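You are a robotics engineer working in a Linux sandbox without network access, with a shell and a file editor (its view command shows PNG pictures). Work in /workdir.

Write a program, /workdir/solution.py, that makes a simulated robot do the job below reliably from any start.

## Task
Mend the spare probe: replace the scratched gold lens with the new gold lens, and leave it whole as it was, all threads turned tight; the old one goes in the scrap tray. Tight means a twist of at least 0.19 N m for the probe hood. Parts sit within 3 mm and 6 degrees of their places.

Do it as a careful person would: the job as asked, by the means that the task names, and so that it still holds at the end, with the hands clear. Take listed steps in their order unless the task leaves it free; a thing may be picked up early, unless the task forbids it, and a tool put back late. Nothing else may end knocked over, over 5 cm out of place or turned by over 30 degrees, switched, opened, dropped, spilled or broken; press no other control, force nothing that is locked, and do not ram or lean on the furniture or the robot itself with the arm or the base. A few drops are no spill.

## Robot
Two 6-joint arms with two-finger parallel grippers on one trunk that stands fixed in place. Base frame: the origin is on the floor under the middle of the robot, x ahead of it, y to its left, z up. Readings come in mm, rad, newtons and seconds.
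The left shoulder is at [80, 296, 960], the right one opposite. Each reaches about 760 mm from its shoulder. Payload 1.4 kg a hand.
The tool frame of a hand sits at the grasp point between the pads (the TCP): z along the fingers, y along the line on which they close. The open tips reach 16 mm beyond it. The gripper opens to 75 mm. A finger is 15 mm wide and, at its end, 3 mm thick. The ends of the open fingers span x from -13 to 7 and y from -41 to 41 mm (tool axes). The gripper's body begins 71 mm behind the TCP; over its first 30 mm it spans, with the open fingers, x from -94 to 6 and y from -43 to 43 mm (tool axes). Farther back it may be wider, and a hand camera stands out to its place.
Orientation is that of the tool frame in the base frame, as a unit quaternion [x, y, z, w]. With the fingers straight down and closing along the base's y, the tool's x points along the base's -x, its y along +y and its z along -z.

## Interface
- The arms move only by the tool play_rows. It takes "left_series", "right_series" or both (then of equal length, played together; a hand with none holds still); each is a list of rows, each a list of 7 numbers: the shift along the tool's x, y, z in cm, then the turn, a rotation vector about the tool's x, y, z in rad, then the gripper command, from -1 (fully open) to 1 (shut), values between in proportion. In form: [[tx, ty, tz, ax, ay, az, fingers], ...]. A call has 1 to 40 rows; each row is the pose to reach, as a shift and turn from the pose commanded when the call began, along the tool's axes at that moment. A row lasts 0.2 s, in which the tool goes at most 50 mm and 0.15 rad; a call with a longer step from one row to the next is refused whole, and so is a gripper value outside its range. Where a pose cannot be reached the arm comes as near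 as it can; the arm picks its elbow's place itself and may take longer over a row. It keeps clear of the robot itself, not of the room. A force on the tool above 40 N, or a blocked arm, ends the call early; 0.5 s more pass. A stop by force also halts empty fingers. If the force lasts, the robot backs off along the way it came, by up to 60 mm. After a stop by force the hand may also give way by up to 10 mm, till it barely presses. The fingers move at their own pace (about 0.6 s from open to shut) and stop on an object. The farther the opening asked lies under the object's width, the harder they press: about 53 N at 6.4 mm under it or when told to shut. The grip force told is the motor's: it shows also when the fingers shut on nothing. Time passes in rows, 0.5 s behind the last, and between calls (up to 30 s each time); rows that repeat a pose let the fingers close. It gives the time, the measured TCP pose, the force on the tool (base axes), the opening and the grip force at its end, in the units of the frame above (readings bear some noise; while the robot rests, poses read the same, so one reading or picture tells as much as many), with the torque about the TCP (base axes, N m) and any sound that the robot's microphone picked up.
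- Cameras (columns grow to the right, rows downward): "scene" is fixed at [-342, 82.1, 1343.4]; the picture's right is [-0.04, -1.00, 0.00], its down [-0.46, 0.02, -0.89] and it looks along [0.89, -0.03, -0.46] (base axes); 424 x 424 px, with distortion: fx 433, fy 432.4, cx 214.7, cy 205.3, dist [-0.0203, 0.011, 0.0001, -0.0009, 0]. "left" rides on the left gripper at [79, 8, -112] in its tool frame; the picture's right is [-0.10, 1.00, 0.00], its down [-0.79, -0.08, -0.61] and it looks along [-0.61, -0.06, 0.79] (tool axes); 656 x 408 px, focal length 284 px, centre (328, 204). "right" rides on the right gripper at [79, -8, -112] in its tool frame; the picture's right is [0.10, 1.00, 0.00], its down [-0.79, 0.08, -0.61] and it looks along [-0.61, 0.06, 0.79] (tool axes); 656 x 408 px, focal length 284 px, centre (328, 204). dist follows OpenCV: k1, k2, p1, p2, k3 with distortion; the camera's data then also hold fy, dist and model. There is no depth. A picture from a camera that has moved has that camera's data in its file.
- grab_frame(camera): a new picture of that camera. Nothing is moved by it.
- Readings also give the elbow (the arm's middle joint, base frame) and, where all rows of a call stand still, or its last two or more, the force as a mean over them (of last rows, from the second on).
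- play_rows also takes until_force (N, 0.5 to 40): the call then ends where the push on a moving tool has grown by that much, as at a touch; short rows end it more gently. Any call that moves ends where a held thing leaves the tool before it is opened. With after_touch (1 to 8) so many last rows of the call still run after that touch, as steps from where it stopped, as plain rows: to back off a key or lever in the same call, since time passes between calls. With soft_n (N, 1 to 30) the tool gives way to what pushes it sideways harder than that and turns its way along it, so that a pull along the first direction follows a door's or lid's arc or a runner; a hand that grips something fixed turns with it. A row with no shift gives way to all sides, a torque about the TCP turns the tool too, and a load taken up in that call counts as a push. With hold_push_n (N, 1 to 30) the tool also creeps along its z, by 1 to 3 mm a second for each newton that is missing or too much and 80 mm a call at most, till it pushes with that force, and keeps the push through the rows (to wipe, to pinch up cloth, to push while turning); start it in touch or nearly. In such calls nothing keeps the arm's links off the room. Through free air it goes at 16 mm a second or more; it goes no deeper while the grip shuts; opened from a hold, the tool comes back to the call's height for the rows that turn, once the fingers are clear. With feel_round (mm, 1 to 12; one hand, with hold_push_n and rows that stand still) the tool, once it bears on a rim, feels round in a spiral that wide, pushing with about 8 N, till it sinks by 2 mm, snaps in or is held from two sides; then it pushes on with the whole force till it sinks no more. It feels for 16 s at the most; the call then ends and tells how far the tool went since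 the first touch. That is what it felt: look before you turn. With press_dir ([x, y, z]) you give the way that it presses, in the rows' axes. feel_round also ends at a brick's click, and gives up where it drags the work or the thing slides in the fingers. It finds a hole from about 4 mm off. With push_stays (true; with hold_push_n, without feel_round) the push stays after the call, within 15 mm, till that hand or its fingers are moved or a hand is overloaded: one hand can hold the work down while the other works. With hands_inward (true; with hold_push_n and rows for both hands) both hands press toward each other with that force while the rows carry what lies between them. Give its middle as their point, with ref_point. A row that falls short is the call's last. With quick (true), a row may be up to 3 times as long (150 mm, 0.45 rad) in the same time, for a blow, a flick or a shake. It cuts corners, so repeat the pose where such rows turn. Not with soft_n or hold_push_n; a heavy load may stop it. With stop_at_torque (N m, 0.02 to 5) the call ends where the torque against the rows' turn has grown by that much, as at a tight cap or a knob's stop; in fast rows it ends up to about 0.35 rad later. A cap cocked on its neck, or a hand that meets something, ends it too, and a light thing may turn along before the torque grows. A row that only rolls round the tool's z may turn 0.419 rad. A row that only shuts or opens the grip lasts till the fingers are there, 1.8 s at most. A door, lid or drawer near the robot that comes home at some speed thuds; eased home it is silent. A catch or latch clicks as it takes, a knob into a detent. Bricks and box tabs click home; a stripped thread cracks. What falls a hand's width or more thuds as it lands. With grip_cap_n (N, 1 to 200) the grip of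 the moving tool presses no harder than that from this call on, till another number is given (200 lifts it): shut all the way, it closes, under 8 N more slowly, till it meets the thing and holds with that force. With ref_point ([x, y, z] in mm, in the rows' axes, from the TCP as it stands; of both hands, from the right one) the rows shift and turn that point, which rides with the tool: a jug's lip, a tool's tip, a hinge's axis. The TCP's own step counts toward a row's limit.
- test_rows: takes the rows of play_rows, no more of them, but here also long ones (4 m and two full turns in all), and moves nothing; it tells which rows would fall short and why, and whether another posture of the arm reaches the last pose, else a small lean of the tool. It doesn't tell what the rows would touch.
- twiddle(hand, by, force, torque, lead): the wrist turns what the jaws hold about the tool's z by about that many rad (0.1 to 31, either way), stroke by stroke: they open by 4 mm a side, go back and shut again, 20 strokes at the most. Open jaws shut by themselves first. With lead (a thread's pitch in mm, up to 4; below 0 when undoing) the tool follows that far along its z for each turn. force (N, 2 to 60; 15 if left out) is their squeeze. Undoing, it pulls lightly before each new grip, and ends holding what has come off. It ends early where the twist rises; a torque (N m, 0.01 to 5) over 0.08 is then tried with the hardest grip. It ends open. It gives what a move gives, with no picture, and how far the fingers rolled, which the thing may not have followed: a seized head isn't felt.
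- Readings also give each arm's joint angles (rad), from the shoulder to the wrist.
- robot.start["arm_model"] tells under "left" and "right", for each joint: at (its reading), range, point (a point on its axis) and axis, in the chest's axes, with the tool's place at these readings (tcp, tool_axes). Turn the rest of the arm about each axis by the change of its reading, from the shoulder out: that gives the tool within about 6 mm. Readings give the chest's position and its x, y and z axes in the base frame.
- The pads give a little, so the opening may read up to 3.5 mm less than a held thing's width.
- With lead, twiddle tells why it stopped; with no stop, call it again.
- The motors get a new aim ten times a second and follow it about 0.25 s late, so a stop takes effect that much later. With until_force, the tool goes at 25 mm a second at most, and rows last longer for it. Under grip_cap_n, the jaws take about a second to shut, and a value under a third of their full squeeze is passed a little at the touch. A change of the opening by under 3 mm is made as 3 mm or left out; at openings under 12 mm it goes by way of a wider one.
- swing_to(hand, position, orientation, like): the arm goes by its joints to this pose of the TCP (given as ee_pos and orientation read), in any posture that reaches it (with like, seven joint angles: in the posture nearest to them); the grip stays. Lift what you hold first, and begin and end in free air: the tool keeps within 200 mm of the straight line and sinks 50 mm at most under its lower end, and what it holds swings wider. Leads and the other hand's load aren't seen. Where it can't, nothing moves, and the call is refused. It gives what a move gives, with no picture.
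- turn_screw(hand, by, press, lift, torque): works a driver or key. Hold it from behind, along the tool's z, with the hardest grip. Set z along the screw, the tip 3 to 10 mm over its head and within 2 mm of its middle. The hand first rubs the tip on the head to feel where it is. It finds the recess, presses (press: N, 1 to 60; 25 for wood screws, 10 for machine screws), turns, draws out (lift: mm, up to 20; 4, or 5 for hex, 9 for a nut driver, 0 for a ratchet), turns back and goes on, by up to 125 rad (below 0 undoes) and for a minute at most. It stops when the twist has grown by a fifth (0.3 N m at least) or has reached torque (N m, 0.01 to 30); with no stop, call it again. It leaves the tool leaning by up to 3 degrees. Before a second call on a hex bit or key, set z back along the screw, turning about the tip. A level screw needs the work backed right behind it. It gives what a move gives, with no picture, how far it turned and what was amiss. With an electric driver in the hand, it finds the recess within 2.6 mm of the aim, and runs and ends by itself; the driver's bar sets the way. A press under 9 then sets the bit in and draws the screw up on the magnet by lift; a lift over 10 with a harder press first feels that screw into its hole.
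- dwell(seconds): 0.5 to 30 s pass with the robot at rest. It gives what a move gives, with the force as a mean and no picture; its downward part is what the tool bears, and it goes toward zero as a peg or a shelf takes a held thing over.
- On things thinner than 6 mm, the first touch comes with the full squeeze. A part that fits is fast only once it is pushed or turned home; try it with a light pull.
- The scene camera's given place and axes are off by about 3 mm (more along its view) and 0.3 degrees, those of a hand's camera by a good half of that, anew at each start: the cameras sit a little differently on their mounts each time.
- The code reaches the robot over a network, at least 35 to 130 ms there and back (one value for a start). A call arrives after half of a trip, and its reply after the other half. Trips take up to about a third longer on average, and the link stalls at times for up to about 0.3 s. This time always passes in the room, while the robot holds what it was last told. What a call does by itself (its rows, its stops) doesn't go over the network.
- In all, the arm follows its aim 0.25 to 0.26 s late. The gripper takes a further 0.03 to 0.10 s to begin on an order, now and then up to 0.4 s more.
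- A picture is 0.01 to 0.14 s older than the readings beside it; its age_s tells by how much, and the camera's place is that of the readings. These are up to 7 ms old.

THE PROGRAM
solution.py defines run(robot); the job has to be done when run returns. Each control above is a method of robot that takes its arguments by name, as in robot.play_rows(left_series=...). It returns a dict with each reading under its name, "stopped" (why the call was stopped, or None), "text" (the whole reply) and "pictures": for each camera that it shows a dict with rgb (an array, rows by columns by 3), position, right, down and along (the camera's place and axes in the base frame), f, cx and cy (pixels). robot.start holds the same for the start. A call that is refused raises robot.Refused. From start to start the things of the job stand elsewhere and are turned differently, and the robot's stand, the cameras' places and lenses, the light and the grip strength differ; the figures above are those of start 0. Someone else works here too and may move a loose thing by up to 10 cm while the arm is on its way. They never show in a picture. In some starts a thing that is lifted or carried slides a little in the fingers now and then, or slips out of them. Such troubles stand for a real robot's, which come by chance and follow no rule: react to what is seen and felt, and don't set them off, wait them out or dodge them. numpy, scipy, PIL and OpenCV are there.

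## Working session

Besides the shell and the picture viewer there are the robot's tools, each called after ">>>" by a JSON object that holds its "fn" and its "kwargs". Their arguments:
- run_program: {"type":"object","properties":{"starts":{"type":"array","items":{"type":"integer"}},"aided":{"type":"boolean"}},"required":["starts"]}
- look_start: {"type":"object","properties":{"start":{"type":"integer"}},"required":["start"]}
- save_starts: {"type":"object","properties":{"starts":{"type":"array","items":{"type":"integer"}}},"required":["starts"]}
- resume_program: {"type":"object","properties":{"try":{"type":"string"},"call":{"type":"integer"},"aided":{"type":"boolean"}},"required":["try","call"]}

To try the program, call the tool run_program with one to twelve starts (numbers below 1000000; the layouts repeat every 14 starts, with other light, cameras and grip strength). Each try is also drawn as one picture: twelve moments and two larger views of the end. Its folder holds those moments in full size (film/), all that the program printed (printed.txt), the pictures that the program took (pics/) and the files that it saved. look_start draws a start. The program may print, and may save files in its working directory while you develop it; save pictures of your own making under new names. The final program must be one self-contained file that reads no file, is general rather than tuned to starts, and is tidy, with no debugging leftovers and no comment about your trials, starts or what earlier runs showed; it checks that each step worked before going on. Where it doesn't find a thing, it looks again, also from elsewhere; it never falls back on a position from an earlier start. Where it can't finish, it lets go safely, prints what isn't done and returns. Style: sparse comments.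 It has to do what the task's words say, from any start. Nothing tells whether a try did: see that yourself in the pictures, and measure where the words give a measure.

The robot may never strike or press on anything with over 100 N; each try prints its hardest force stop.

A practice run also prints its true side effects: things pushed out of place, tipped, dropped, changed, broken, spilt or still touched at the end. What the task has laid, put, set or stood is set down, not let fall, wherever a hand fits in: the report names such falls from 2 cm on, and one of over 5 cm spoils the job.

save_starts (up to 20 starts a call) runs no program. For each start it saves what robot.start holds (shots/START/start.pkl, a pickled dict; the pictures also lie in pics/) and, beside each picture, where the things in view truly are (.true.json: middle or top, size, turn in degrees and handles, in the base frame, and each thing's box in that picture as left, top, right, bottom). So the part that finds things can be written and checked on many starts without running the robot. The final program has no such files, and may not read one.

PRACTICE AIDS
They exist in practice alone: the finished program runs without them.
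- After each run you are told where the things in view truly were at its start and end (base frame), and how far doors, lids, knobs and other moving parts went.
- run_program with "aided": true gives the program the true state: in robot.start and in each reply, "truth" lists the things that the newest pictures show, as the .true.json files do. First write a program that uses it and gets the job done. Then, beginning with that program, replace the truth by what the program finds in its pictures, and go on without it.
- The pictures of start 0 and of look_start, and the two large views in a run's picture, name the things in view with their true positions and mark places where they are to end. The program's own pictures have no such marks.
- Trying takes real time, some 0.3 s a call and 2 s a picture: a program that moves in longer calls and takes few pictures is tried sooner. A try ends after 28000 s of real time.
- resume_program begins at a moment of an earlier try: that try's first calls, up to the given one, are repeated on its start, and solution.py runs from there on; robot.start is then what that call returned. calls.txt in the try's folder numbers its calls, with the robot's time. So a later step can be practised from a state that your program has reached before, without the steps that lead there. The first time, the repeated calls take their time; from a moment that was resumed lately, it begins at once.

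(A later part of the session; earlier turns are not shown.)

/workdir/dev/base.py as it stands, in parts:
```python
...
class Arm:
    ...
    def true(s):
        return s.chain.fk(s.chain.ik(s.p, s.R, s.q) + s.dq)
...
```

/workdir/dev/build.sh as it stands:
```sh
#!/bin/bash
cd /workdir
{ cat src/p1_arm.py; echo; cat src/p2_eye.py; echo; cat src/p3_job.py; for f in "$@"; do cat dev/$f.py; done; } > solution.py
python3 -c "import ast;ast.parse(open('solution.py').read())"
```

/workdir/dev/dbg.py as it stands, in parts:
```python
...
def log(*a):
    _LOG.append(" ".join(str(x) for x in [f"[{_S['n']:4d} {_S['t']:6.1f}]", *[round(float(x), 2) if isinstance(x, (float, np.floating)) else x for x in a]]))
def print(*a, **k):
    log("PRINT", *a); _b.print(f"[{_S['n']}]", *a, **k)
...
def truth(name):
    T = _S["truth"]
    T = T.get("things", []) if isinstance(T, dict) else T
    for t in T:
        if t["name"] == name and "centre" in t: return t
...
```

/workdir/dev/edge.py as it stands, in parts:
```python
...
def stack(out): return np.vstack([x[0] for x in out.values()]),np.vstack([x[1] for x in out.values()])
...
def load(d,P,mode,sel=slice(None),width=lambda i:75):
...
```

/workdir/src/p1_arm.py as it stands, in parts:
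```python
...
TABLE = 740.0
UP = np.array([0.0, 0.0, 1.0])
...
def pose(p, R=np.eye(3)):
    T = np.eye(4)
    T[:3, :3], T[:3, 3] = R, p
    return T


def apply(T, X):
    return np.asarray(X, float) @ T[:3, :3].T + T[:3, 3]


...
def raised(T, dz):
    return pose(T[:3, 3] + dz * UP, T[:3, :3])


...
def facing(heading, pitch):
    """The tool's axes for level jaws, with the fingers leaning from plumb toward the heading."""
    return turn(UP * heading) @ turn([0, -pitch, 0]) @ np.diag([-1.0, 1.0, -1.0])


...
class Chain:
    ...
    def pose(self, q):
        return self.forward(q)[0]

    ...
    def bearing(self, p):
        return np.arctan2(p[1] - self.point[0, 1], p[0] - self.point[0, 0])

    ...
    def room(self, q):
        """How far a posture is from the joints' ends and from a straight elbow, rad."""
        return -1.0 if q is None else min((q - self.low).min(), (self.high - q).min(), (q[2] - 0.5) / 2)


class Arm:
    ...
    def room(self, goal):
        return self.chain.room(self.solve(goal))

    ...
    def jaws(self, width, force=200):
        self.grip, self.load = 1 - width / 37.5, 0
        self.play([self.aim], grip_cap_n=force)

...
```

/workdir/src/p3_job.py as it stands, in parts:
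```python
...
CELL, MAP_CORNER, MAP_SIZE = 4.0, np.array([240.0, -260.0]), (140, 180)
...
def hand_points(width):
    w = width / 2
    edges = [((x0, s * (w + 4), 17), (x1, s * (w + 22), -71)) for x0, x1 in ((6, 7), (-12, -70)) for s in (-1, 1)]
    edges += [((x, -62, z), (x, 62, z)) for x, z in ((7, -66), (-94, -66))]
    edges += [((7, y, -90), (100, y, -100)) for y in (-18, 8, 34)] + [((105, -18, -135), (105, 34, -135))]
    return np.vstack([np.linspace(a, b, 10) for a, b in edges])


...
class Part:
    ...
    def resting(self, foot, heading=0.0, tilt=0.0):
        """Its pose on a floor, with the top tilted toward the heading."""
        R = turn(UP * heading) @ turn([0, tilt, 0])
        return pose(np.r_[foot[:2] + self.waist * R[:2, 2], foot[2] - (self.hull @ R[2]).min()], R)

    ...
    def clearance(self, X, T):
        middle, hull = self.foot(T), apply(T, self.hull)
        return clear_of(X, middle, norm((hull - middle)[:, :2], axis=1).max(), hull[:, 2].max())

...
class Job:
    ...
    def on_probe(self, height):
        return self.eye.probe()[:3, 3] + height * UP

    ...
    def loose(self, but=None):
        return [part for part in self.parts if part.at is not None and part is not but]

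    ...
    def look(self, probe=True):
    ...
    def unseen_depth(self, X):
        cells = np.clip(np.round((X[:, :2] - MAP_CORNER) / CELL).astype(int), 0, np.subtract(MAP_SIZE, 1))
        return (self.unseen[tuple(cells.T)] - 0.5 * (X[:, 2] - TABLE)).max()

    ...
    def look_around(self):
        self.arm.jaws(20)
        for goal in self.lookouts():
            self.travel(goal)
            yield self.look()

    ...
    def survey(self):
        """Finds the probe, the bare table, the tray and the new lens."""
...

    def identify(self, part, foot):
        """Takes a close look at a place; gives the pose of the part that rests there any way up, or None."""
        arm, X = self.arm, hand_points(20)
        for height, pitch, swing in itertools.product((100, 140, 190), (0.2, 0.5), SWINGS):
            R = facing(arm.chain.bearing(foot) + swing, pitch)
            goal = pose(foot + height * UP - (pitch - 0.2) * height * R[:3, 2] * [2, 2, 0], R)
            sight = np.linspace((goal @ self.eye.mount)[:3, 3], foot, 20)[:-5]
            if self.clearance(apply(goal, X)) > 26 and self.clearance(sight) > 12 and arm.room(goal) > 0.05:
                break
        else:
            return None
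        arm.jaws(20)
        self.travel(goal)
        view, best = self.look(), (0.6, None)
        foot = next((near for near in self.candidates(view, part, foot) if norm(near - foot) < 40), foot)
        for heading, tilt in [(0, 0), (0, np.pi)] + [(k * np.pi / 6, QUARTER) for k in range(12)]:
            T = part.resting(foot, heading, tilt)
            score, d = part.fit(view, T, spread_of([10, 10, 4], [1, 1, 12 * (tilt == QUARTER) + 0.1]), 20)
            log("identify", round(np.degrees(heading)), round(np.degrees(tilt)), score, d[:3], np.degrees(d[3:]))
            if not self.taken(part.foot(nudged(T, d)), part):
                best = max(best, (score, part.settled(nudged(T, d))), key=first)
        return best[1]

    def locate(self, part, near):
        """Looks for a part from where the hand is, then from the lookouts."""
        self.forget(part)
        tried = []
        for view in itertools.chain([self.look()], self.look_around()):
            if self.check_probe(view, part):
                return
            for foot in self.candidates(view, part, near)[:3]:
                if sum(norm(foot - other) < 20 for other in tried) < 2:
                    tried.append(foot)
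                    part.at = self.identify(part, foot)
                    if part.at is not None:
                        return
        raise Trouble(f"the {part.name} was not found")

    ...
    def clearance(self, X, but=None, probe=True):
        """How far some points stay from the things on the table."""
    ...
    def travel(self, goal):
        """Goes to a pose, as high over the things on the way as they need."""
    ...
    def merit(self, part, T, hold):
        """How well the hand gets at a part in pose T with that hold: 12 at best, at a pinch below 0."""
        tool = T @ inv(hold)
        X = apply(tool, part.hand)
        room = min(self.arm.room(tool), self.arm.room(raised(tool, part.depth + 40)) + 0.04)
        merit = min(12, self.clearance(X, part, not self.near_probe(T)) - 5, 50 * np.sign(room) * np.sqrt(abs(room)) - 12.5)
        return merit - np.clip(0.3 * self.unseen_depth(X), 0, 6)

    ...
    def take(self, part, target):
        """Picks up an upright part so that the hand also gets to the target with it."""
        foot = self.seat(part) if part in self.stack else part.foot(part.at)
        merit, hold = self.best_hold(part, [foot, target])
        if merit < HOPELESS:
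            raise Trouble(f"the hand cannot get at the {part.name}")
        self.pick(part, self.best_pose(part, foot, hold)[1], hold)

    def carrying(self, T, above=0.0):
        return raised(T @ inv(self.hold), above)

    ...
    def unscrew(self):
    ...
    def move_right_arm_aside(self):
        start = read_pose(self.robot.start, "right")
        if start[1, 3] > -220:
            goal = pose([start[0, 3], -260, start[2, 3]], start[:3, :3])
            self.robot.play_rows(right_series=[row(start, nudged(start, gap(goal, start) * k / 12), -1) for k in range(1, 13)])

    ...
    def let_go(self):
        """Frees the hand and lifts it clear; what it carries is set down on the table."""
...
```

View /workdir/view/m.png

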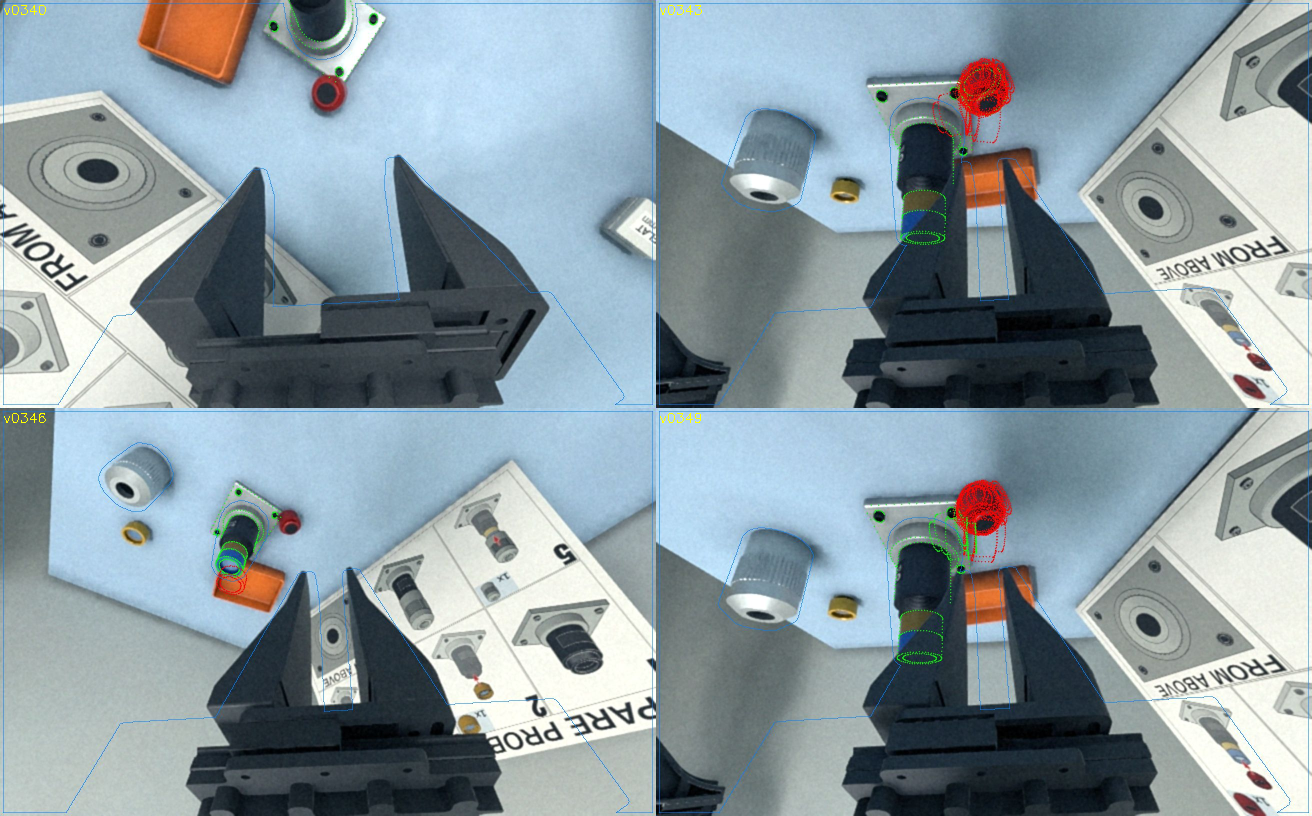

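```bash
cd /workdir; ls runs/019_start9/ | grep -v "^v0" ; ls runs/019_start9/pics | sed -n 130,140p; python3 - <<'E'
import json,glob
f=sorted(glob.glob('/workdir/runs/019_start9/pics/*true*'))
print(len(f))
if f:
  for t in json.load(open(f[66])): print(t)
else:
  t=json.load(open(glob.glob('/workdir/shots/9/pics/*left*.true.json')[0])); print(t)
E
```

```text
calls.txt
film
film.png
log.txt
map.png
pics
plays.pkl
printed.txt
solution.py
views.pkl
352_left.png
357_left.json
357_left.png
375_left.json
375_left.png
385_left.json
385_left.png
388_left.json
388_left.png
391_left.json
391_left.png
0
{'time_s': 0.0, 'things': [{'name': 'gold lens', 'centre': [434.0, 3.0, 750.0], 'size': [30.0, 30.0, 21.0], 'yaw': -13.0, 'tilt': 0, 'foot_top_z': [740.0, 761.0], 'box': [218, 163, 239, 184]}, {'name': 'red stop ring', 'centre': [442.0, 159.0, 849.0], 'size': [30.0, 30.0, 21.0], 'yaw': -45.0, 'tilt': 0, 'foot_top_z': [839.0, 860.0], 'box': [318, 214, 330, 219]}, {'name': 'probe hood', 'centre': [442.0, 159.0, 837.0], 'size': [44.0, 44.0, 65.0], 'yaw': -45.0, 'tilt': 0, 'foot_top_z': [805.0, 869.0], 'box': [307, 175, 342, 227]}, {'name': 'scrap tray', 'top': [547.0, 127.0, 743.0], 'size': [92.0, 76.0], 'yaw': 57.0}, {'name': 'scrap tray', 'centre': [547.0, 127.0, 752.0], 'size': [100.0, 85.0, 24.0], 'yaw': 57.0, 'tilt': 0, 'foot_top_z': [740.0, 764.0], 'box': [283, 189, 350, 243]}, {'name': 'leaflet', 'centre': [605.0, 387.0, 873.0], 'size': [420.0, 193.0, 265.0], 'yaw': -50.0, 'tilt': 0, 'foot_top_z': [740.0, 1005.0], 'box': [343, 112, 656, 399]}]}
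```

```bash
cd /workdir; python3 - <<'E'
p='src/p3_job.py'; s=open(p).read()
def rep(a,b):
    global s
    assert s.count(a)==1,(s.count(a),a)
    s=s.replace(a,b)
a=s.index("    def identify(self"); b=s.index("    def locate(self")
s=s[:a]+'''    def close_looks(self, foot):
        """Looks down on a place from up to three sides."""
        arm, X = self.arm, hand_points(20)
        arm.jaws(20)
        for swings in np.radians([(0, 20, -20), (70, 45, 100), (-70, -45, -100)]):
            for height, pitch, swing in itertools.product((100, 140, 190), (0.1, 0.3, 0.5), swings):
                R = facing(arm.chain.bearing(foot) + swing, pitch)
                goal = pose(foot + height * (UP - (pitch - 0.1) * R[:3, 2] * [2, 2, 0]), R)
                hand, sight = apply(goal, X), np.linspace((goal @ self.eye.mount)[:3, 3], foot, 20)[:-5]
                if self.clearance(hand) > 26 and self.unseen_depth(hand) < -15 and self.clearance(sight) > 12 and arm.room(goal) > 0.05:
                    self.travel(goal)
                    yield self.look()
                    break

    def identify(self, part, foot):
        return None

'''+s[b:]
rep("return (self.unseen[tuple(cells.T)] - 0.5 * (X[:, 2] - TABLE)).max()","return (self.unseen[tuple(cells.T)] - 0.3 * (X[:, 2] - TABLE)).max()")
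open(p,'w').write(s)
E
cat > dev/collect.py <<'E'


# ======================= DEV: drops every part on purpose and records close views
import copy as _cp
NAMES = {"hood": "probe hood", "red ring": "red stop ring", "blue ring": "blue lens", "scratched lens": "scratched gold lens", "new lens": "gold lens"}
def _work(self):
    self.move_right_arm_aside(); self.survey()
    rng = np.random.default_rng(int(abs(self.eye.x[0] * 1000 + self.eye.x[1] * 77)))
    off = self.eye.x[:2] - truth("probe hood")["centre"][:2]
    edge = cv2.distanceTransform(cv2.morphologyEx(self.table, cv2.MORPH_CLOSE, np.ones((35, 35))), cv2.DIST_L2, 5) * CELL
    data = []
    self.unscrew()
    for part in self.stack[::-1] + [self.new]:
        try:
            self.take(part, self.on_probe(20) if part in self.stack else part.foot(part.at))
            for _ in range(2000):
                f = self.on_probe(0) + np.r_[rng.uniform(-130, 130, 2), 0]
                tilt = rng.uniform(35, 54) if rng.random() < 0.6 else rng.uniform(0, 25)
                T = raised(part.resting(f, self.arm.chain.bearing(f) + rng.uniform(-1.9, 1.9), np.radians(tilt)), rng.uniform(30, 110))
                cell = tuple(np.round((f[:2] - MAP_CORNER) / CELL).astype(int))
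                X = apply(self.carrying(T), part.hand)
                if edge[cell] > 80 and self.clearance(np.vstack([X, apply(T, part.hull)])) > 20 and self.unseen_depth(X) < -10 and self.merit(part, T, self.hold) > 2: break
            else: log("no place"); break
            self.travel(self.carrying(T))
            log("DROP", part.name, f, tilt, T[2, 3] - TABLE)
            self.arm.jaws(2 * part.radius + 20); self.robot.dwell(seconds=3); self.held = None
            self.let_go()
            far = []
            for view in itertools.chain([self.look()], itertools.islice(self.look_around(), 3)):
                far.append(view); t = truth(NAMES[part.name])
                if t and len(far) > 1: break
            if not t or t["centre"][2] < 740: log("gone"); continue
            foot = np.r_[t["centre"][:2] + off, TABLE]
            views = list(self.close_looks(foot))
            strip = lambda v: {k: (np.clip(x, 0, 255).astype(np.float16) if k == "rgb" else x) for k, x in v.__dict__.items() if k != "fits"}
            data.append(dict(part=part.name, truth=t, off=off, drop=(f, tilt, T[2, 3] - TABLE), far=[strip(v) for v in far], views=[strip(v) for v in views], x=self.eye.x.copy(), table=self.table.copy(),
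                             tray=self.tray, stack=[p.name for p in self.stack], loose={p.name: p.at for p in self.loose()}))
            _b.print(part.name, round(tilt), round(T[2, 3] - TABLE), "->", t["tilt"], "moved", round(norm(foot - f)), len(views))
            part.at = part.resting(foot)
        except Trouble as e:
            _b.print("trouble", part.name, e); break
    _pk.dump(data, open("drops.pkl", "wb"))
    self.tight = True
Job.work = _work
E
dev/build.sh dbg collect
```

```text
(no output)
```

>>> {"fn": "run_program", "kwargs": {"starts": [0,3,4,5,7,8,9,10,12], "aided": true}}

```text
start 0: the program ran to its end; ended at 613 s after 311 calls; force stops 0; side effects: pr rear is still touched; pr worn was dropped, not set down; picture: runs/020_start0/film.png
truly, at the start (base frame, mm): gold lens middle [500.0, -53.0, 750.0], turned 78.0 degrees; red stop ring middle [442.0, 159.0, 849.0], turned -45.0 degrees; probe hood middle [442.0, 159.0, 837.0], turned -45.0 degrees; scrap tray top [450.0, 34.0, 743.0], turned -38.0 degrees; leaflet middle [553.0, 325.0, 873.0], turned -47.0 degrees; scrap tray middle [450.0, 34.0, 752.0], turned -38.0 degrees
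truly, at the end (base frame, mm): blue lens middle [354.0, 30.0, 750.0], turned 27.0 degrees; probe hood middle [453.0, 55.0, 776.0], turned 25.0 degrees; scratched gold lens middle [414.0, 105.0, 750.0], turned 49.0 degrees; scrap tray top [451.0, 35.0, 743.0], turned -38.0 degrees; leaflet middle [553.0, 325.0, 873.0], turned -47.0 degrees; scrap tray middle [451.0, 35.0, 752.0], turned -38.0 degrees
truly, parts that move: brown mailer right inner wall turns from 90 (shut) to 0 (open) degrees: 0 at the start, 0 to 0 on the way, 0 at the end
hood 36 134 -> 0 moved 9 3
blue ring 22 114 -> 0 moved 26 3
scratched lens 22 109 -> 180 moved 69 3

start 3: the program ran to its end; ended at 609 s after 309 calls; force stops 0; side effects: pr worn was dropped, not set down; picture: runs/020_start3/film.png
truly, at the start (base frame, mm): gold lens middle [543.0, -96.0, 750.0], turned 157.0 degrees; probe hood middle [442.0, 159.0, 837.0], turned -45.0 degrees; scrap tray top [482.0, 16.0, 743.0], turned 92.0 degrees; optical flat case middle [202.0, 385.0, 749.0], turned -47.0 degrees; brown mailer right lid wing middle [151.0, 592.0, 741.0], turned to 0.0 degrees (shut 90.0, open 0.0); brown mailer right back ear middle [99.0, 525.0, 741.0], turned to 0.0 degrees (shut 90.0, open 0.0); brown mailer right outer wall middle [48.0, 461.0, 741.0], turned to -0.0 degrees (shut 90.0, open 0.0); brown mailer lid middle [81.0, 661.0, 741.0], turned to -0.0 degrees (shut 90.0, open 0.0); scrap tray middle [482.0, 16.0, 752.0], turned 92.0 degrees; brown mailer back wall middle [23.0, 603.0, 741.0], turned to -0.0 degrees (shut 90.0, open 0.0); brown mailer tuck flap middle [136.0, 716.0, 741.0], turned to -0.0 degrees (shut 90.0, open 0.0); leaflet middle [237.0, 817.0,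 873.0], turned -45.0 degrees; brown mailer middle [-35.0, 544.0, 741.0], turned -45.0 degrees; leaflet middle [528.0, 306.0, 873.0], turned -47.0 degrees
truly, at the end (base frame, mm): gold lens middle [389.0, 124.0, 750.0], turned 26.0 degrees; blue lens middle [397.0, 80.0, 750.0], turned 103.0 degrees; red stop ring middle [364.0, 89.0, 750.0], turned 175.0 degrees; scratched gold lens middle [301.0, 291.0, 755.0], turned -5.0 degrees; scrap tray top [482.0, 16.0, 743.0], turned 92.0 degrees; leaflet middle [528.0, 306.0, 873.0], turned -47.0 degrees; scrap tray middle [482.0, 16.0, 752.0], turned 92.0 degrees; brown mailer right back ear middle [99.0, 525.0, 741.0], turned to 0.0 degrees (shut 90.0, open 0.0); brown mailer right outer wall middle [48.0, 461.0, 741.0], turned to -0.0 degrees (shut 90.0, open 0.0)
truly, parts that move: brown mailer right lid wing turns from 90 (shut) to 0 (open) degrees: 0 at the start, 0 to 0 on the way, 0 at the end; brown mailer right back ear turns from 90 (shut) to 0 (open) degrees: 0 at the start, 0 to 0 on the way, 0 at the end; brown mailer right outer wall turns from 90 (shut) to 0 (open) degrees: -0 at the start, -0 to -0 on the way, -0 at the end; brown mailer lid turns from 90 (shut) to 0 (open) degrees: -0 at the start, -0 to -0 on the way, -0 at the end; brown mailer back wall turns from 90 (shut) to 0 (open) degrees: -0 at the start, -0 to -0 on the way, -0 at the end; brown mailer tuck flap turns from 90 (shut) to 0 (open) degrees: -0 at the start, -0 to -0 on the way, -0 at the end
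hood 9 109 -> 88 moved 424 3
red ring 15 90 -> 180 moved 55 3
blue ring 18 57 -> 180 moved 49 3
new lens 49 69 -> 0 moved 24 3

start 4: the program ran to its end; ended at 612 s after 311 calls; force stops 0; side effects: pr worn was dropped, not set down; picture: runs/020_start4/film.png
truly, at the start (base frame, mm): gold lens middle [531.0, 37.0, 750.0], turned 145.0 degrees; red stop ring middle [477.0, 194.0, 849.0], turned -45.0 degrees; probe hood middle [477.0, 194.0, 837.0], turned -45.0 degrees; scrap tray top [619.0, 124.0, 743.0], turned -45.0 degrees; optical flat case middle [237.0, 421.0, 749.0], turned -47.0 degrees; leaflet middle [631.0, 454.0, 873.0], turned -45.0 degrees
truly, at the end (base frame, mm): gold lens middle [368.0, 220.0, 750.0], turned 127.0 degrees; blue lens middle [486.0, 71.0, 750.0], turned -90.0 degrees; red stop ring middle [456.0, 143.0, 750.0], turned 96.0 degrees; probe hood middle [411.0, 311.0, 772.0], turned 77.0 degrees; scrap tray top [619.0, 124.0, 743.0], turned -45.0 degrees; leaflet middle [631.0, 454.0, 873.0], turned -45.0 degrees; scrap tray middle [619.0, 124.0, 752.0], turned -45.0 degrees
truly, parts that move: brown mailer right inner wall turns from 90 (shut) to 0 (open) degrees: 0 at the start, 0 to 0 on the way, 0 at the end; brown mailer right back ear turns from 90 (shut) to 0 (open) degrees: 0 at the start, 0 to 0 on the way, 0 at the end; brown mailer right lid wing turns from 90 (shut) to 0 (open) degrees: 0 at the start, 0 to 0 on the way, 0 at the end
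hood 8 136 -> 0 moved 27 3
red ring 18 133 -> 180 moved 30 3
blue ring 14 63 -> 0 moved 16 3
scratched lens 1 130 -> 0 moved 19 3
new lens 53 118 -> 0 moved 72 3

start 5: the program ran to its end; ended at 272 s after 116 calls; force stops 0; side effects: pr hood is still touched; picture: runs/020_start5/film.png
truly, at the start (base frame, mm): gold lens middle [413.0, -30.0, 750.0], turned 18.0 degrees; red stop ring middle [477.0, 124.0, 849.0], turned -45.0 degrees; probe hood middle [477.0, 124.0, 837.0], turned -45.0 degrees; scrap tray top [571.0, 61.0, 743.0], turned -84.0 degrees; optical flat case middle [237.0, 350.0, 749.0], turned -47.0 degrees; sphere case middle [166.0, 279.0, 752.0], turned -47.0 degrees; brown mailer right inner wall middle [128.0, 381.0, 741.0], turned to 0.0 degrees (shut 90.0, open 0.0); leaflet middle [671.0, 282.0, 873.0], turned -58.0 degrees; brown mailer right lid wing middle [186.0, 556.0, 741.0], turned to 0.0 degrees (shut 90.0, open 0.0); scrap tray middle [571.0, 61.0, 752.0], turned -84.0 degrees
truly, at the end (base frame, mm): gold lens middle [413.0, -30.0, 750.0], turned 18.0 degrees; blue lens middle [477.0, 124.0, 834.0], turned -45.0 degrees; red stop ring middle [477.0, 124.0, 849.0], turned -45.0 degrees; probe hood middle [350.0, 291.0, 994.0], turned 163.0 degrees; scratched gold lens middle [477.0, 124.0, 819.0], turned -45.0 degrees; scrap tray top [571.0, 61.0, 743.0], turned -84.0 degrees; optical flat case middle [237.0, 350.0, 749.0], turned -47.0 degrees; sphere case middle [166.0, 279.0, 752.0], turned -47.0 degrees; brown mailer right inner wall middle [128.0, 381.0, 741.0], turned to 0.0 degrees (shut 90.0, open 0.0); leaflet middle [671.0, 282.0, 873.0], turned -58.0 degrees; brown mailer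 right lid wing middle [186.0, 556.0, 741.0], turned to 0.0 degrees (shut 90.0, open 0.0); scrap tray middle [571.0, 61.0, 752.0], turned -84.0 degrees
truly, parts that move: brown mailer right inner wall turns from 90 (shut) to 0 (open) degrees: 0 at the start, 0 to 0 on the way, 0 at the end; brown mailer right lid wing turns from 90 (shut) to 0 (open) degrees: 0 at the start, 0 to 0 on the way, 0 at the end
trouble hood the hood does not come off

start 7: the program ran to its end; ended at 344 s after 156 calls; force stops 0; side effects: none; picture: runs/020_start7/film.png
truly, at the start (base frame, mm): gold lens middle [576.0, 11.0, 750.0], turned -172.0 degrees; probe hood middle [442.0, 159.0, 837.0], turned -45.0 degrees; scrap tray top [509.0, 81.0, 743.0], turned 147.0 degrees; optical flat case middle [202.0, 385.0, 749.0], turned -47.0 degrees; leaflet middle [601.0, 392.0, 873.0], turned -46.0 degrees; scrap tray middle [509.0, 81.0, 752.0], turned 147.0 degrees; brown mailer right back ear middle [99.0, 525.0, 741.0], turned to 0.0 degrees (shut 90.0, open 0.0)
truly, at the end (base frame, mm): gold lens middle [576.0, 11.0, 750.0], turned -172.0 degrees; blue lens middle [442.0, 159.0, 834.0], turned -45.0 degrees; red stop ring middle [345.0, 73.0, 750.0], turned 25.0 degrees; scratched gold lens middle [442.0, 159.0, 819.0], turned -45.0 degrees; scrap tray top [511.0, 81.0, 743.0], turned 147.0 degrees; optical flat case middle [202.0, 385.0, 749.0], turned -47.0 degrees; leaflet middle [601.0, 392.0, 873.0], turned -46.0 degrees; scrap tray middle [511.0, 81.0, 752.0], turned 147.0 degrees; brown mailer right back ear middle [99.0, 525.0, 741.0], turned to 0.0 degrees (shut 90.0, open 0.0)
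truly, parts that move: brown mailer right back ear turns from 90 (shut) to 0 (open) degrees: 0 at the start, 0 to 0 on the way, 0 at the end
trouble red ring it slipped out of the fingers

start 8: the program ran to its end; ended at 596 s after 301 calls; force stops 0; side effects: pr worn was dropped, not set down; picture: runs/020_start8/film.png
truly, at the start (base frame, mm): gold lens middle [498.0, 64.0, 750.0], turned -98.0 degrees; red stop ring middle [407.0, 124.0, 849.0], turned -45.0 degrees; probe hood middle [407.0, 124.0, 837.0], turned -45.0 degrees; scrap tray top [384.0, -74.0, 743.0], turned -79.0 degrees; scrap tray middle [384.0, -74.0, 752.0], turned -79.0 degrees; optical flat case middle [166.0, 350.0, 749.0], turned -47.0 degrees; leaflet middle [571.0, 369.0, 873.0], turned -47.0 degrees
truly, at the end (base frame, mm): gold lens middle [421.0, 237.0, 750.0], turned -148.0 degrees; blue lens middle [516.0, 160.0, 750.0], turned -129.0 degrees; red stop ring middle [387.0, 37.0, 755.0], turned 166.0 degrees; probe hood middle [421.0, 12.0, 761.0], turned -56.0 degrees; scratched gold lens middle [272.0, 148.0, 750.0], turned 100.0 degrees; scrap tray top [384.0, -77.0, 743.0], turned -81.0 degrees; scrap tray middle [384.0, -77.0, 752.0], turned -81.0 degrees; leaflet middle [571.0, 369.0, 873.0], turned -47.0 degrees; optical flat case middle [166.0, 350.0, 749.0], turned -47.0 degrees; brown mailer right back ear middle [64.0, 490.0, 741.0], turned to 0.0 degrees (shut 90.0, open 0.0)
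truly, parts that move: brown mailer right back ear turns from 90 (shut) to 0 (open) degrees: 0 at the start, 0 to 0 on the way, 0 at the end
hood 48 120 -> 90 moved 44 3
red ring 53 55 -> 90 moved 67 3
blue ring 45 91 -> 0 moved 33 3
new lens 5 125 -> 0 moved 47 3

start 9: the program ran to its end; ended at 273 s after 117 calls; force stops 0; side effects: pr hood is still touched; picture: runs/020_start9/film.png
truly, at the start (base frame, mm): gold lens middle [434.0, 3.0, 750.0], turned -13.0 degrees; red stop ring middle [442.0, 159.0, 849.0], turned -45.0 degrees; probe hood middle [442.0, 159.0, 837.0], turned -45.0 degrees; scrap tray top [547.0, 127.0, 743.0], turned 57.0 degrees; scrap tray middle [547.0, 127.0, 752.0], turned 57.0 degrees; leaflet middle [605.0, 387.0, 873.0], turned -50.0 degrees
truly, at the end (base frame, mm): gold lens middle [434.0, 3.0, 750.0], turned -13.0 degrees; blue lens middle [441.0, 159.0, 834.0], turned -45.0 degrees; red stop ring middle [441.0, 159.0, 849.0], turned -45.0 degrees; probe hood middle [352.0, 288.0, 990.0], turned 155.0 degrees; scratched gold lens middle [442.0, 159.0, 819.0], turned -45.0 degrees; scrap tray top [547.0, 127.0, 743.0], turned 57.0 degrees; leaflet middle [605.0, 387.0, 873.0], turned -50.0 degrees; scrap tray middle [547.0, 127.0, 752.0], turned 57.0 degrees; brown mailer right outer wall middle [48.0, 461.0, 741.0], turned to -0.0 degrees (shut 90.0, open 0.0)
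truly, parts that move: brown mailer right outer wall turns from 90 (shut) to 0 (open) degrees: -0 at the start, -0 to -0 on the way, -0 at the end
trouble hood the hood does not come off

start 10: the program ran to its end; ended at 639 s after 327 calls; force stops 0; side effects: pr worn was dropped, not set down; picture: runs/020_start10/film.png
truly, at the start (base frame, mm): gold lens middle [383.0, 70.0, 750.0], turned -92.0 degrees; probe hood middle [477.0, 124.0, 837.0], turned -45.0 degrees; scrap tray top [569.0, 61.0, 743.0], turned -113.0 degrees; optical flat case middle [237.0, 350.0, 749.0], turned -47.0 degrees; scrap tray middle [569.0, 61.0, 752.0], turned -113.0 degrees; leaflet middle [632.0, 331.0, 873.0], turned -56.0 degrees
truly, at the end (base frame, mm): gold lens middle [350.0, 130.0, 750.0], turned -54.0 degrees; blue lens middle [339.0, -24.0, 750.0], turned -128.0 degrees; red stop ring middle [410.0, 78.0, 750.0], turned -175.0 degrees; probe hood middle [381.0, 241.0, 762.0], turned 34.0 degrees; scratched gold lens middle [430.0, 56.0, 750.0], turned -174.0 degrees; scrap tray top [569.0, 61.0, 743.0], turned -113.0 degrees; leaflet middle [632.0, 331.0, 873.0], turned -56.0 degrees; scrap tray middle [569.0, 61.0, 752.0], turned -113.0 degrees
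truly, parts that move: brown mailer right lid wing turns from 90 (shut) to 0 (open) degrees: 0 at the start, 0 to 0 on the way, 0 at the end; brown mailer right inner wall turns from 90 (shut) to 0 (open) degrees: 0 at the start, 0 to 0 on the way, 0 at the end
hood 3 97 -> 90 moved 42 3
red ring 17 92 -> 0 moved 13 3
blue ring 4 130 -> 180 moved 80 3
scratched lens 50 104 -> 0 moved 16 3
new lens 49 117 -> 0 moved 11 3

start 12: the program ran to its end; ended at 646 s after 324 calls; force stops 0; side effects: none; picture: runs/020_start12/film.png
truly, at the start (base frame, mm): gold lens middle [471.0, 49.0, 750.0], turned -157.0 degrees; red stop ring middle [407.0, 124.0, 849.0], turned -45.0 degrees; probe hood middle [407.0, 124.0, 837.0], turned -45.0 degrees; scrap tray top [316.0, 54.0, 743.0], turned 8.0 degrees; optical flat case middle [166.0, 350.0, 749.0], turned -47.0 degrees; scrap tray middle [316.0, 54.0, 752.0], turned 8.0 degrees; leaflet middle [620.0, 294.0, 873.0], turned -52.0 degrees; brown mailer right lid wing middle [115.0, 556.0, 741.0], turned to 0.0 degrees (shut 90.0, open 0.0)
truly, at the end (base frame, mm): gold lens middle [308.0, 86.0, 758.0], turned 177.0 degrees; blue lens middle [485.0, 133.0, 755.0], turned -4.0 degrees; red stop ring middle [555.0, 170.0, 750.0], turned 76.0 degrees; probe hood middle [429.0, 193.0, 772.0], turned -134.0 degrees; scratched gold lens middle [409.0, -55.0, 750.0], turned -38.0 degrees; scrap tray top [315.0, 62.0, 743.0], turned 10.0 degrees; leaflet middle [620.0, 294.0, 873.0], turned -52.0 degrees; optical flat case middle [166.0, 350.0, 749.0], turned -47.0 degrees; scrap tray middle [315.0, 62.0, 752.0], turned 10.0 degrees; brown mailer right lid wing middle [115.0, 556.0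, 741.0], turned to 0.0 degrees (shut 90.0, open 0.0)
truly, parts that move: brown mailer right lid wing turns from 90 (shut) to 0 (open) degrees: 0 at the start, 0 to 0 on the way, 0 at the end
hood 17 162 -> 0 moved 19 3
red ring 43 80 -> 180 moved 63 3
blue ring 39 120 -> 90 moved 17 3
scratched lens 13 119 -> 180 moved 123 3
new lens 21 127 -> 52 moved 32 3
```

```bash
cd /workdir; ls; ls src dev; wc -l src/*.py dev/*.py; cat dev/build.sh; cat src/p1_arm.py
```

```text
dev
mont.py
pics
runs
shots
solution.py
src
src_ctx2
src_ctx3
start0
view
dev:
an1.py
an2.py
an3.py
an4.py
ba.py
base.py
build.sh
collect.py
dbg.py
drop.py
e1.py
edge.py
geo.pkl
geo.py
holds.sh
kin.py
lg.sh
lib.py
mont.py
quick.py
t_col.py
t_edges.py
t_find.py
t_lean.py
t_reach.py
t_table.py
t_tips.py
t_tips2.py
t_top.py
ws.py

src:
p1_arm.py
p2_eye.py
p3_job.py
   252 src/p1_arm.py
   376 src/p2_eye.py
   779 src/p3_job.py
    17 dev/an1.py
    15 dev/an2.py
    14 dev/an3.py
     7 dev/an4.py
    57 dev/ba.py
   134 dev/base.py
    44 dev/collect.py
   100 dev/dbg.py
    34 dev/drop.py
    25 dev/e1.py
   125 dev/edge.py
    36 dev/geo.py
    35 dev/kin.py
    15 dev/lib.py
    19 dev/mont.py
    56 dev/quick.py
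    29 dev/t_col.py
     9 dev/t_edges.py
    18 dev/t_find.py
     8 dev/t_lean.py
    24 dev/t_reach.py
    14 dev/t_table.py
    19 dev/t_tips.py
    32 dev/t_tips2.py
    12 dev/t_top.py
    19 dev/ws.py
  2324 total
#!/bin/bash
cd /workdir
{ cat src/p1_arm.py; echo; cat src/p2_eye.py; echo; cat src/p3_job.py; for f in "$@"; do cat dev/$f.py; done; } > solution.py
python3 -c "import ast;ast.parse(open('solution.py').read())"
"""Replaces the scratched gold lens of the spare probe, with the left arm and its hand camera.

Lengths are in mm, poses are 4x4 matrices in the base frame. A part's own frame sits at the
middle of its top, with z along its axis.
"""
import collections
import itertools

import cv2
import numpy as np
from numpy.linalg import inv, norm
from scipy.spatial.transform import Rotation

TABLE = 740.0
UP = np.array([0.0, 0.0, 1.0])


class Trouble(Exception):
    """A step did not work."""


def turn(w):
    return cv2.Rodrigues(np.asarray(w, float))[0]


def angle_of(R):
    return Rotation.from_matrix(R).as_rotvec()


def pose(p, R=np.eye(3)):
    T = np.eye(4)
    T[:3, :3], T[:3, 3] = R, p
    return T


def apply(T, X):
    return np.asarray(X, float) @ T[:3, :3].T + T[:3, 3]


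def nudged(T, d):
    return pose(T[:3, 3] + d[:3], turn(d[3:]) @ T[:3, :3])


def raised(T, dz):
    return pose(T[:3, 3] + dz * UP, T[:3, :3])


def gap(A, B):
    """The shift and turn that take pose B to pose A."""
    return np.r_[A[:3, 3] - B[:3, 3], angle_of(A[:3, :3] @ B[:3, :3].T)]


def facing(heading, pitch):
    """The tool's axes for level jaws, with the fingers leaning from plumb toward the heading."""
    return turn(UP * heading) @ turn([0, -pitch, 0]) @ np.diag([-1.0, 1.0, -1.0])


def read_pose(reply, hand):
    return pose(reply[hand + "_ee_pos"], Rotation.from_quat(reply[hand + "_orientation"]).as_matrix())


def row(start, goal, grip):
    step = inv(start) @ goal
    return [float(v) for v in (*step[:3, 3] / 10, *angle_of(step[:3, :3]), grip)]


# ---------------------------------------------------------------- the arm

JOINTS = [0, 1, 3, 4, 5, 6]
FRICTION = np.array([8, 30, 18, 21, 19, 15]) / 1000  # how far a joint's aim leads it, rad
LEVER = np.array([480, 450, 400, 240, 170, 40.0])
EFFORT = np.array([110, 70, 110, 25, 25, 5.0])
CARE = np.array([1, 1, 0.5, 45, 45, 25])


class Chain:
    def __init__(self, start):
        model, chest = start["arm_model"]["left"], np.array(start["chest position"])
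        self.at = np.array(model["at"])[JOINTS]
        self.low, self.high = np.array(model["range"])[JOINTS].T
        self.point = np.array(model["point"])[JOINTS] + chest
        self.axis = np.array(model["axis"])[JOINTS]
        self.axis /= norm(self.axis, axis=1)[:, None]
        self.tool = pose(model["tcp"] + chest, Rotation.from_matrix(np.transpose(model["tool_axes"])).as_matrix())

    def forward(self, q):
        """The tool's pose and its Jacobian."""
        T, axes, points = np.eye(4), [], []
        for axis, point, angle in zip(self.axis, self.point, q - self.at):
            axes.append(T[:3, :3] @ axis)
            points.append(apply(T, point))
            R = turn(axis * angle)
            T = T @ pose(point - R @ point, R)
        T = T @ self.tool
        return T, np.vstack([np.cross(axes, T[:3, 3] - points).T, np.transpose(axes)])

    def pose(self, q):
        return self.forward(q)[0]

    def solve(self, goal, q):
        """The joint angles for a pose, near q, or None."""
        for _ in range(40):
            T, J = self.forward(q)
            step = np.linalg.lstsq(J, gap(goal, T), rcond=None)[0]
            if np.abs(step).max() < 1e-5:
                return q
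            q = q + step * min(1, 0.3 / np.abs(step).max())
            q[2] = max(q[2], 0.3)
        return None

    def bearing(self, p):
        return np.arctan2(p[1] - self.point[0, 1], p[0] - self.point[0, 0])

    def distance(self, p):
        return norm(p[:2] - self.point[0, :2])

    def room(self, q):
        """How far a posture is from the joints' ends and from a straight elbow, rad."""
        return -1.0 if q is None else min((q - self.low).min(), (self.high - q).min(), (q[2] - 0.5) / 2)


class Arm:
    """Moves the left arm joint by joint, leading each joint by what its friction takes."""

    def __init__(self, robot):
        self.robot = robot
        self.chain = Chain(robot.start)
        self.error = np.zeros(6)
        self.lead = np.array([-FRICTION, FRICTION])
        self.grip, self.load = -1.0, 0
        self.take(robot.start)
        self.aim = self.q.copy()

    def take(self, reply):
        self.reading = read_pose(reply, "left")
        self.width = reply["left_gripper_width"]
        self.twist = -np.dot(reply["left_ft_torque"], self.reading[:3, 2])
        q = np.array(reply["left_joint angles"])[JOINTS]
        T, J = self.chain.forward(q)
        self.q = q + J[:3].T @ np.linalg.solve(J[:3] @ J[:3].T + 3e4 * np.eye(3), gap(self.reading, T)[:3])

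    @property
    def tool(self):
        return self.chain.pose(self.q + self.error)

    def solve(self, goal, near=None):
        if near is None:
            bearing = self.chain.bearing(goal[:3, 3])
            roll = np.arctan2(goal[1, 1], goal[0, 1]) - np.pi / 2 - bearing
            near = np.array([-bearing, 0.7, 1.3, 0.9, 1.57, (roll + np.pi) % (2 * np.pi) - np.pi])
        q = self.chain.solve(goal, near + self.error)
        return None if q is None else q - self.error

    def room(self, goal):
        return self.chain.room(self.solve(goal))

    def play(self, aims, **options):
        """Plays joint aims as rows."""
        path = [self.aim]
        for aim in aims:
            aim = np.clip(aim, self.chain.low + 0.01, self.chain.high - 0.01)
            step = gap(self.chain.pose(aim), self.chain.pose(path[-1]))
            n = 1 + int(max(norm(step[:3]) / 42, norm(step[3:]) / 0.135))
            path += list(np.linspace(path[-1], aim, n + 1)[1:])
        for i in range(1, len(path), 40):
            start, part = self.chain.pose(self.aim), path[i:i + 40]
            try:
                reply = self.robot.play_rows(left_series=[row(start, self.chain.pose(q), self.grip) for q in part], **options)
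            except self.robot.Refused as refusal:
                raise Trouble(f"a move was refused: {refusal}") from None
            self.take(reply)
            self.aim = self.q if reply["stopped"] or "out of reach" in reply["text"] else part[-1]
            if reply["stopped"] or self.width < self.load - 4:
                self.take(self.robot.dwell(seconds=1.5))
                if self.width < self.load - 4:
                    self.load = 0
                    raise Trouble("it slipped out of the fingers")
                raise Trouble(reply["stopped"])

    def leads(self, way):
        return self.lead.mean(0) + way * (self.lead[1] - self.lead[0]) / 2

    def follow(self, goals):
        qs = [self.q]
        for goal in goals:
            qs.append(self.solve(goal, qs[-1]))
            if qs[-1] is None:
                raise Trouble("a place is out of the arm's reach")
        ways = np.clip(np.diff(qs, axis=0) * LEVER * len(goals) / 1.5, -1, 1)
        aims = [self.q + 0.7 * self.leads(ways[0])] + [q + self.leads(way) for q, way in zip(qs[1:], ways)]
        self.play(aims + aims[-1:])

    def move(self, goal, step=20.0):
        start = self.tool
        d = gap(goal, start)
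        n = 2 + int(max(norm(d[:3]) / step, norm(d[3:]) / 0.1))
        self.follow([nudged(start, d * k / n) for k in range(1, n + 1)])

    def creep(self, goal):
        """Takes one small step toward a pose with as few joints as will do, and learns their friction."""
        T, J = self.chain.forward(self.q + self.error)
        miss, J = gap(goal, T) * CARE, J * CARE[:, None]
        best = None
        for moving in itertools.product((0, 1), repeat=6):
            A = J * moving
            d = np.linalg.solve(A.T @ A + np.diag(EFFORT * 0.05) ** 2, A.T @ miss)
            cost = norm(miss - A @ d) ** 2 + np.dot(moving, (EFFORT * 0.005) ** 2)
            if best is None or cost < best[0]:
                best = cost, d
        d, start, before = best[1], self.aim, self.q
        way = np.sign(d)
        aim = self.q + self.leads(way) + 0.8 * d
        self.play([start + (aim - start) * k for k in (0.5, 0.8, 1, 1, 1)])
        for j in np.flatnonzero(way):
            seen = way[j] * (self.aim - self.q)[j] + 0.001 * (way[j] * (self.q - before)[j] < 0.001)
            self.lead[int(way[j] > 0), j] = way[j] * np.clip(seen, 0.3 * FRICTION[j] - 0.004, 1.5 * FRICTION[j] + 0.02)

    def settle(self, goal, within=0.7, tries=8):
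        for _ in range(tries):
            miss = gap(goal, self.tool) * CARE
            if norm(miss[:3]) < within and norm(miss[3:]) < 0.6 + within / 3:
                return
            self.creep(goal)

    def glide(self, goal, step, push=4.5):
        """Creeps straight up or down to a pose; False where something holds the tool back."""
        way, short, lead = np.sign(goal[2, 3] - self.tool[2, 3]), 0.0, self.lead.copy()
        while (left := way * (goal[2, 3] - self.tool[2, 3])) > 0.7:
            ask, z = min(step, max(left, 1.2)), self.tool[2, 3]
            self.creep(raised(goal, way * (ask - left)))
            short = max(0.0, short + 0.65 * ask - way * (self.tool[2, 3] - z))
            if short == 0:
                lead = self.lead.copy()
            if short > push:
                self.lead = lead
                return False
        return True

    def relax(self):
        self.play([self.q + self.leads(0)] * 2)

    def jaws(self, width, force=200):
        self.grip, self.load = 1 - width / 37.5, 0
        self.play([self.aim], grip_cap_n=force)

    def clamp(self, width, force):
        """Shuts the jaws; tells whether they hold a thing of about that width."""
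        self.relax()
        self.jaws(0, force)
        self.load = self.width if abs(self.width + 1.2 - width) < 3.5 else 0
        return self.load > 0
```

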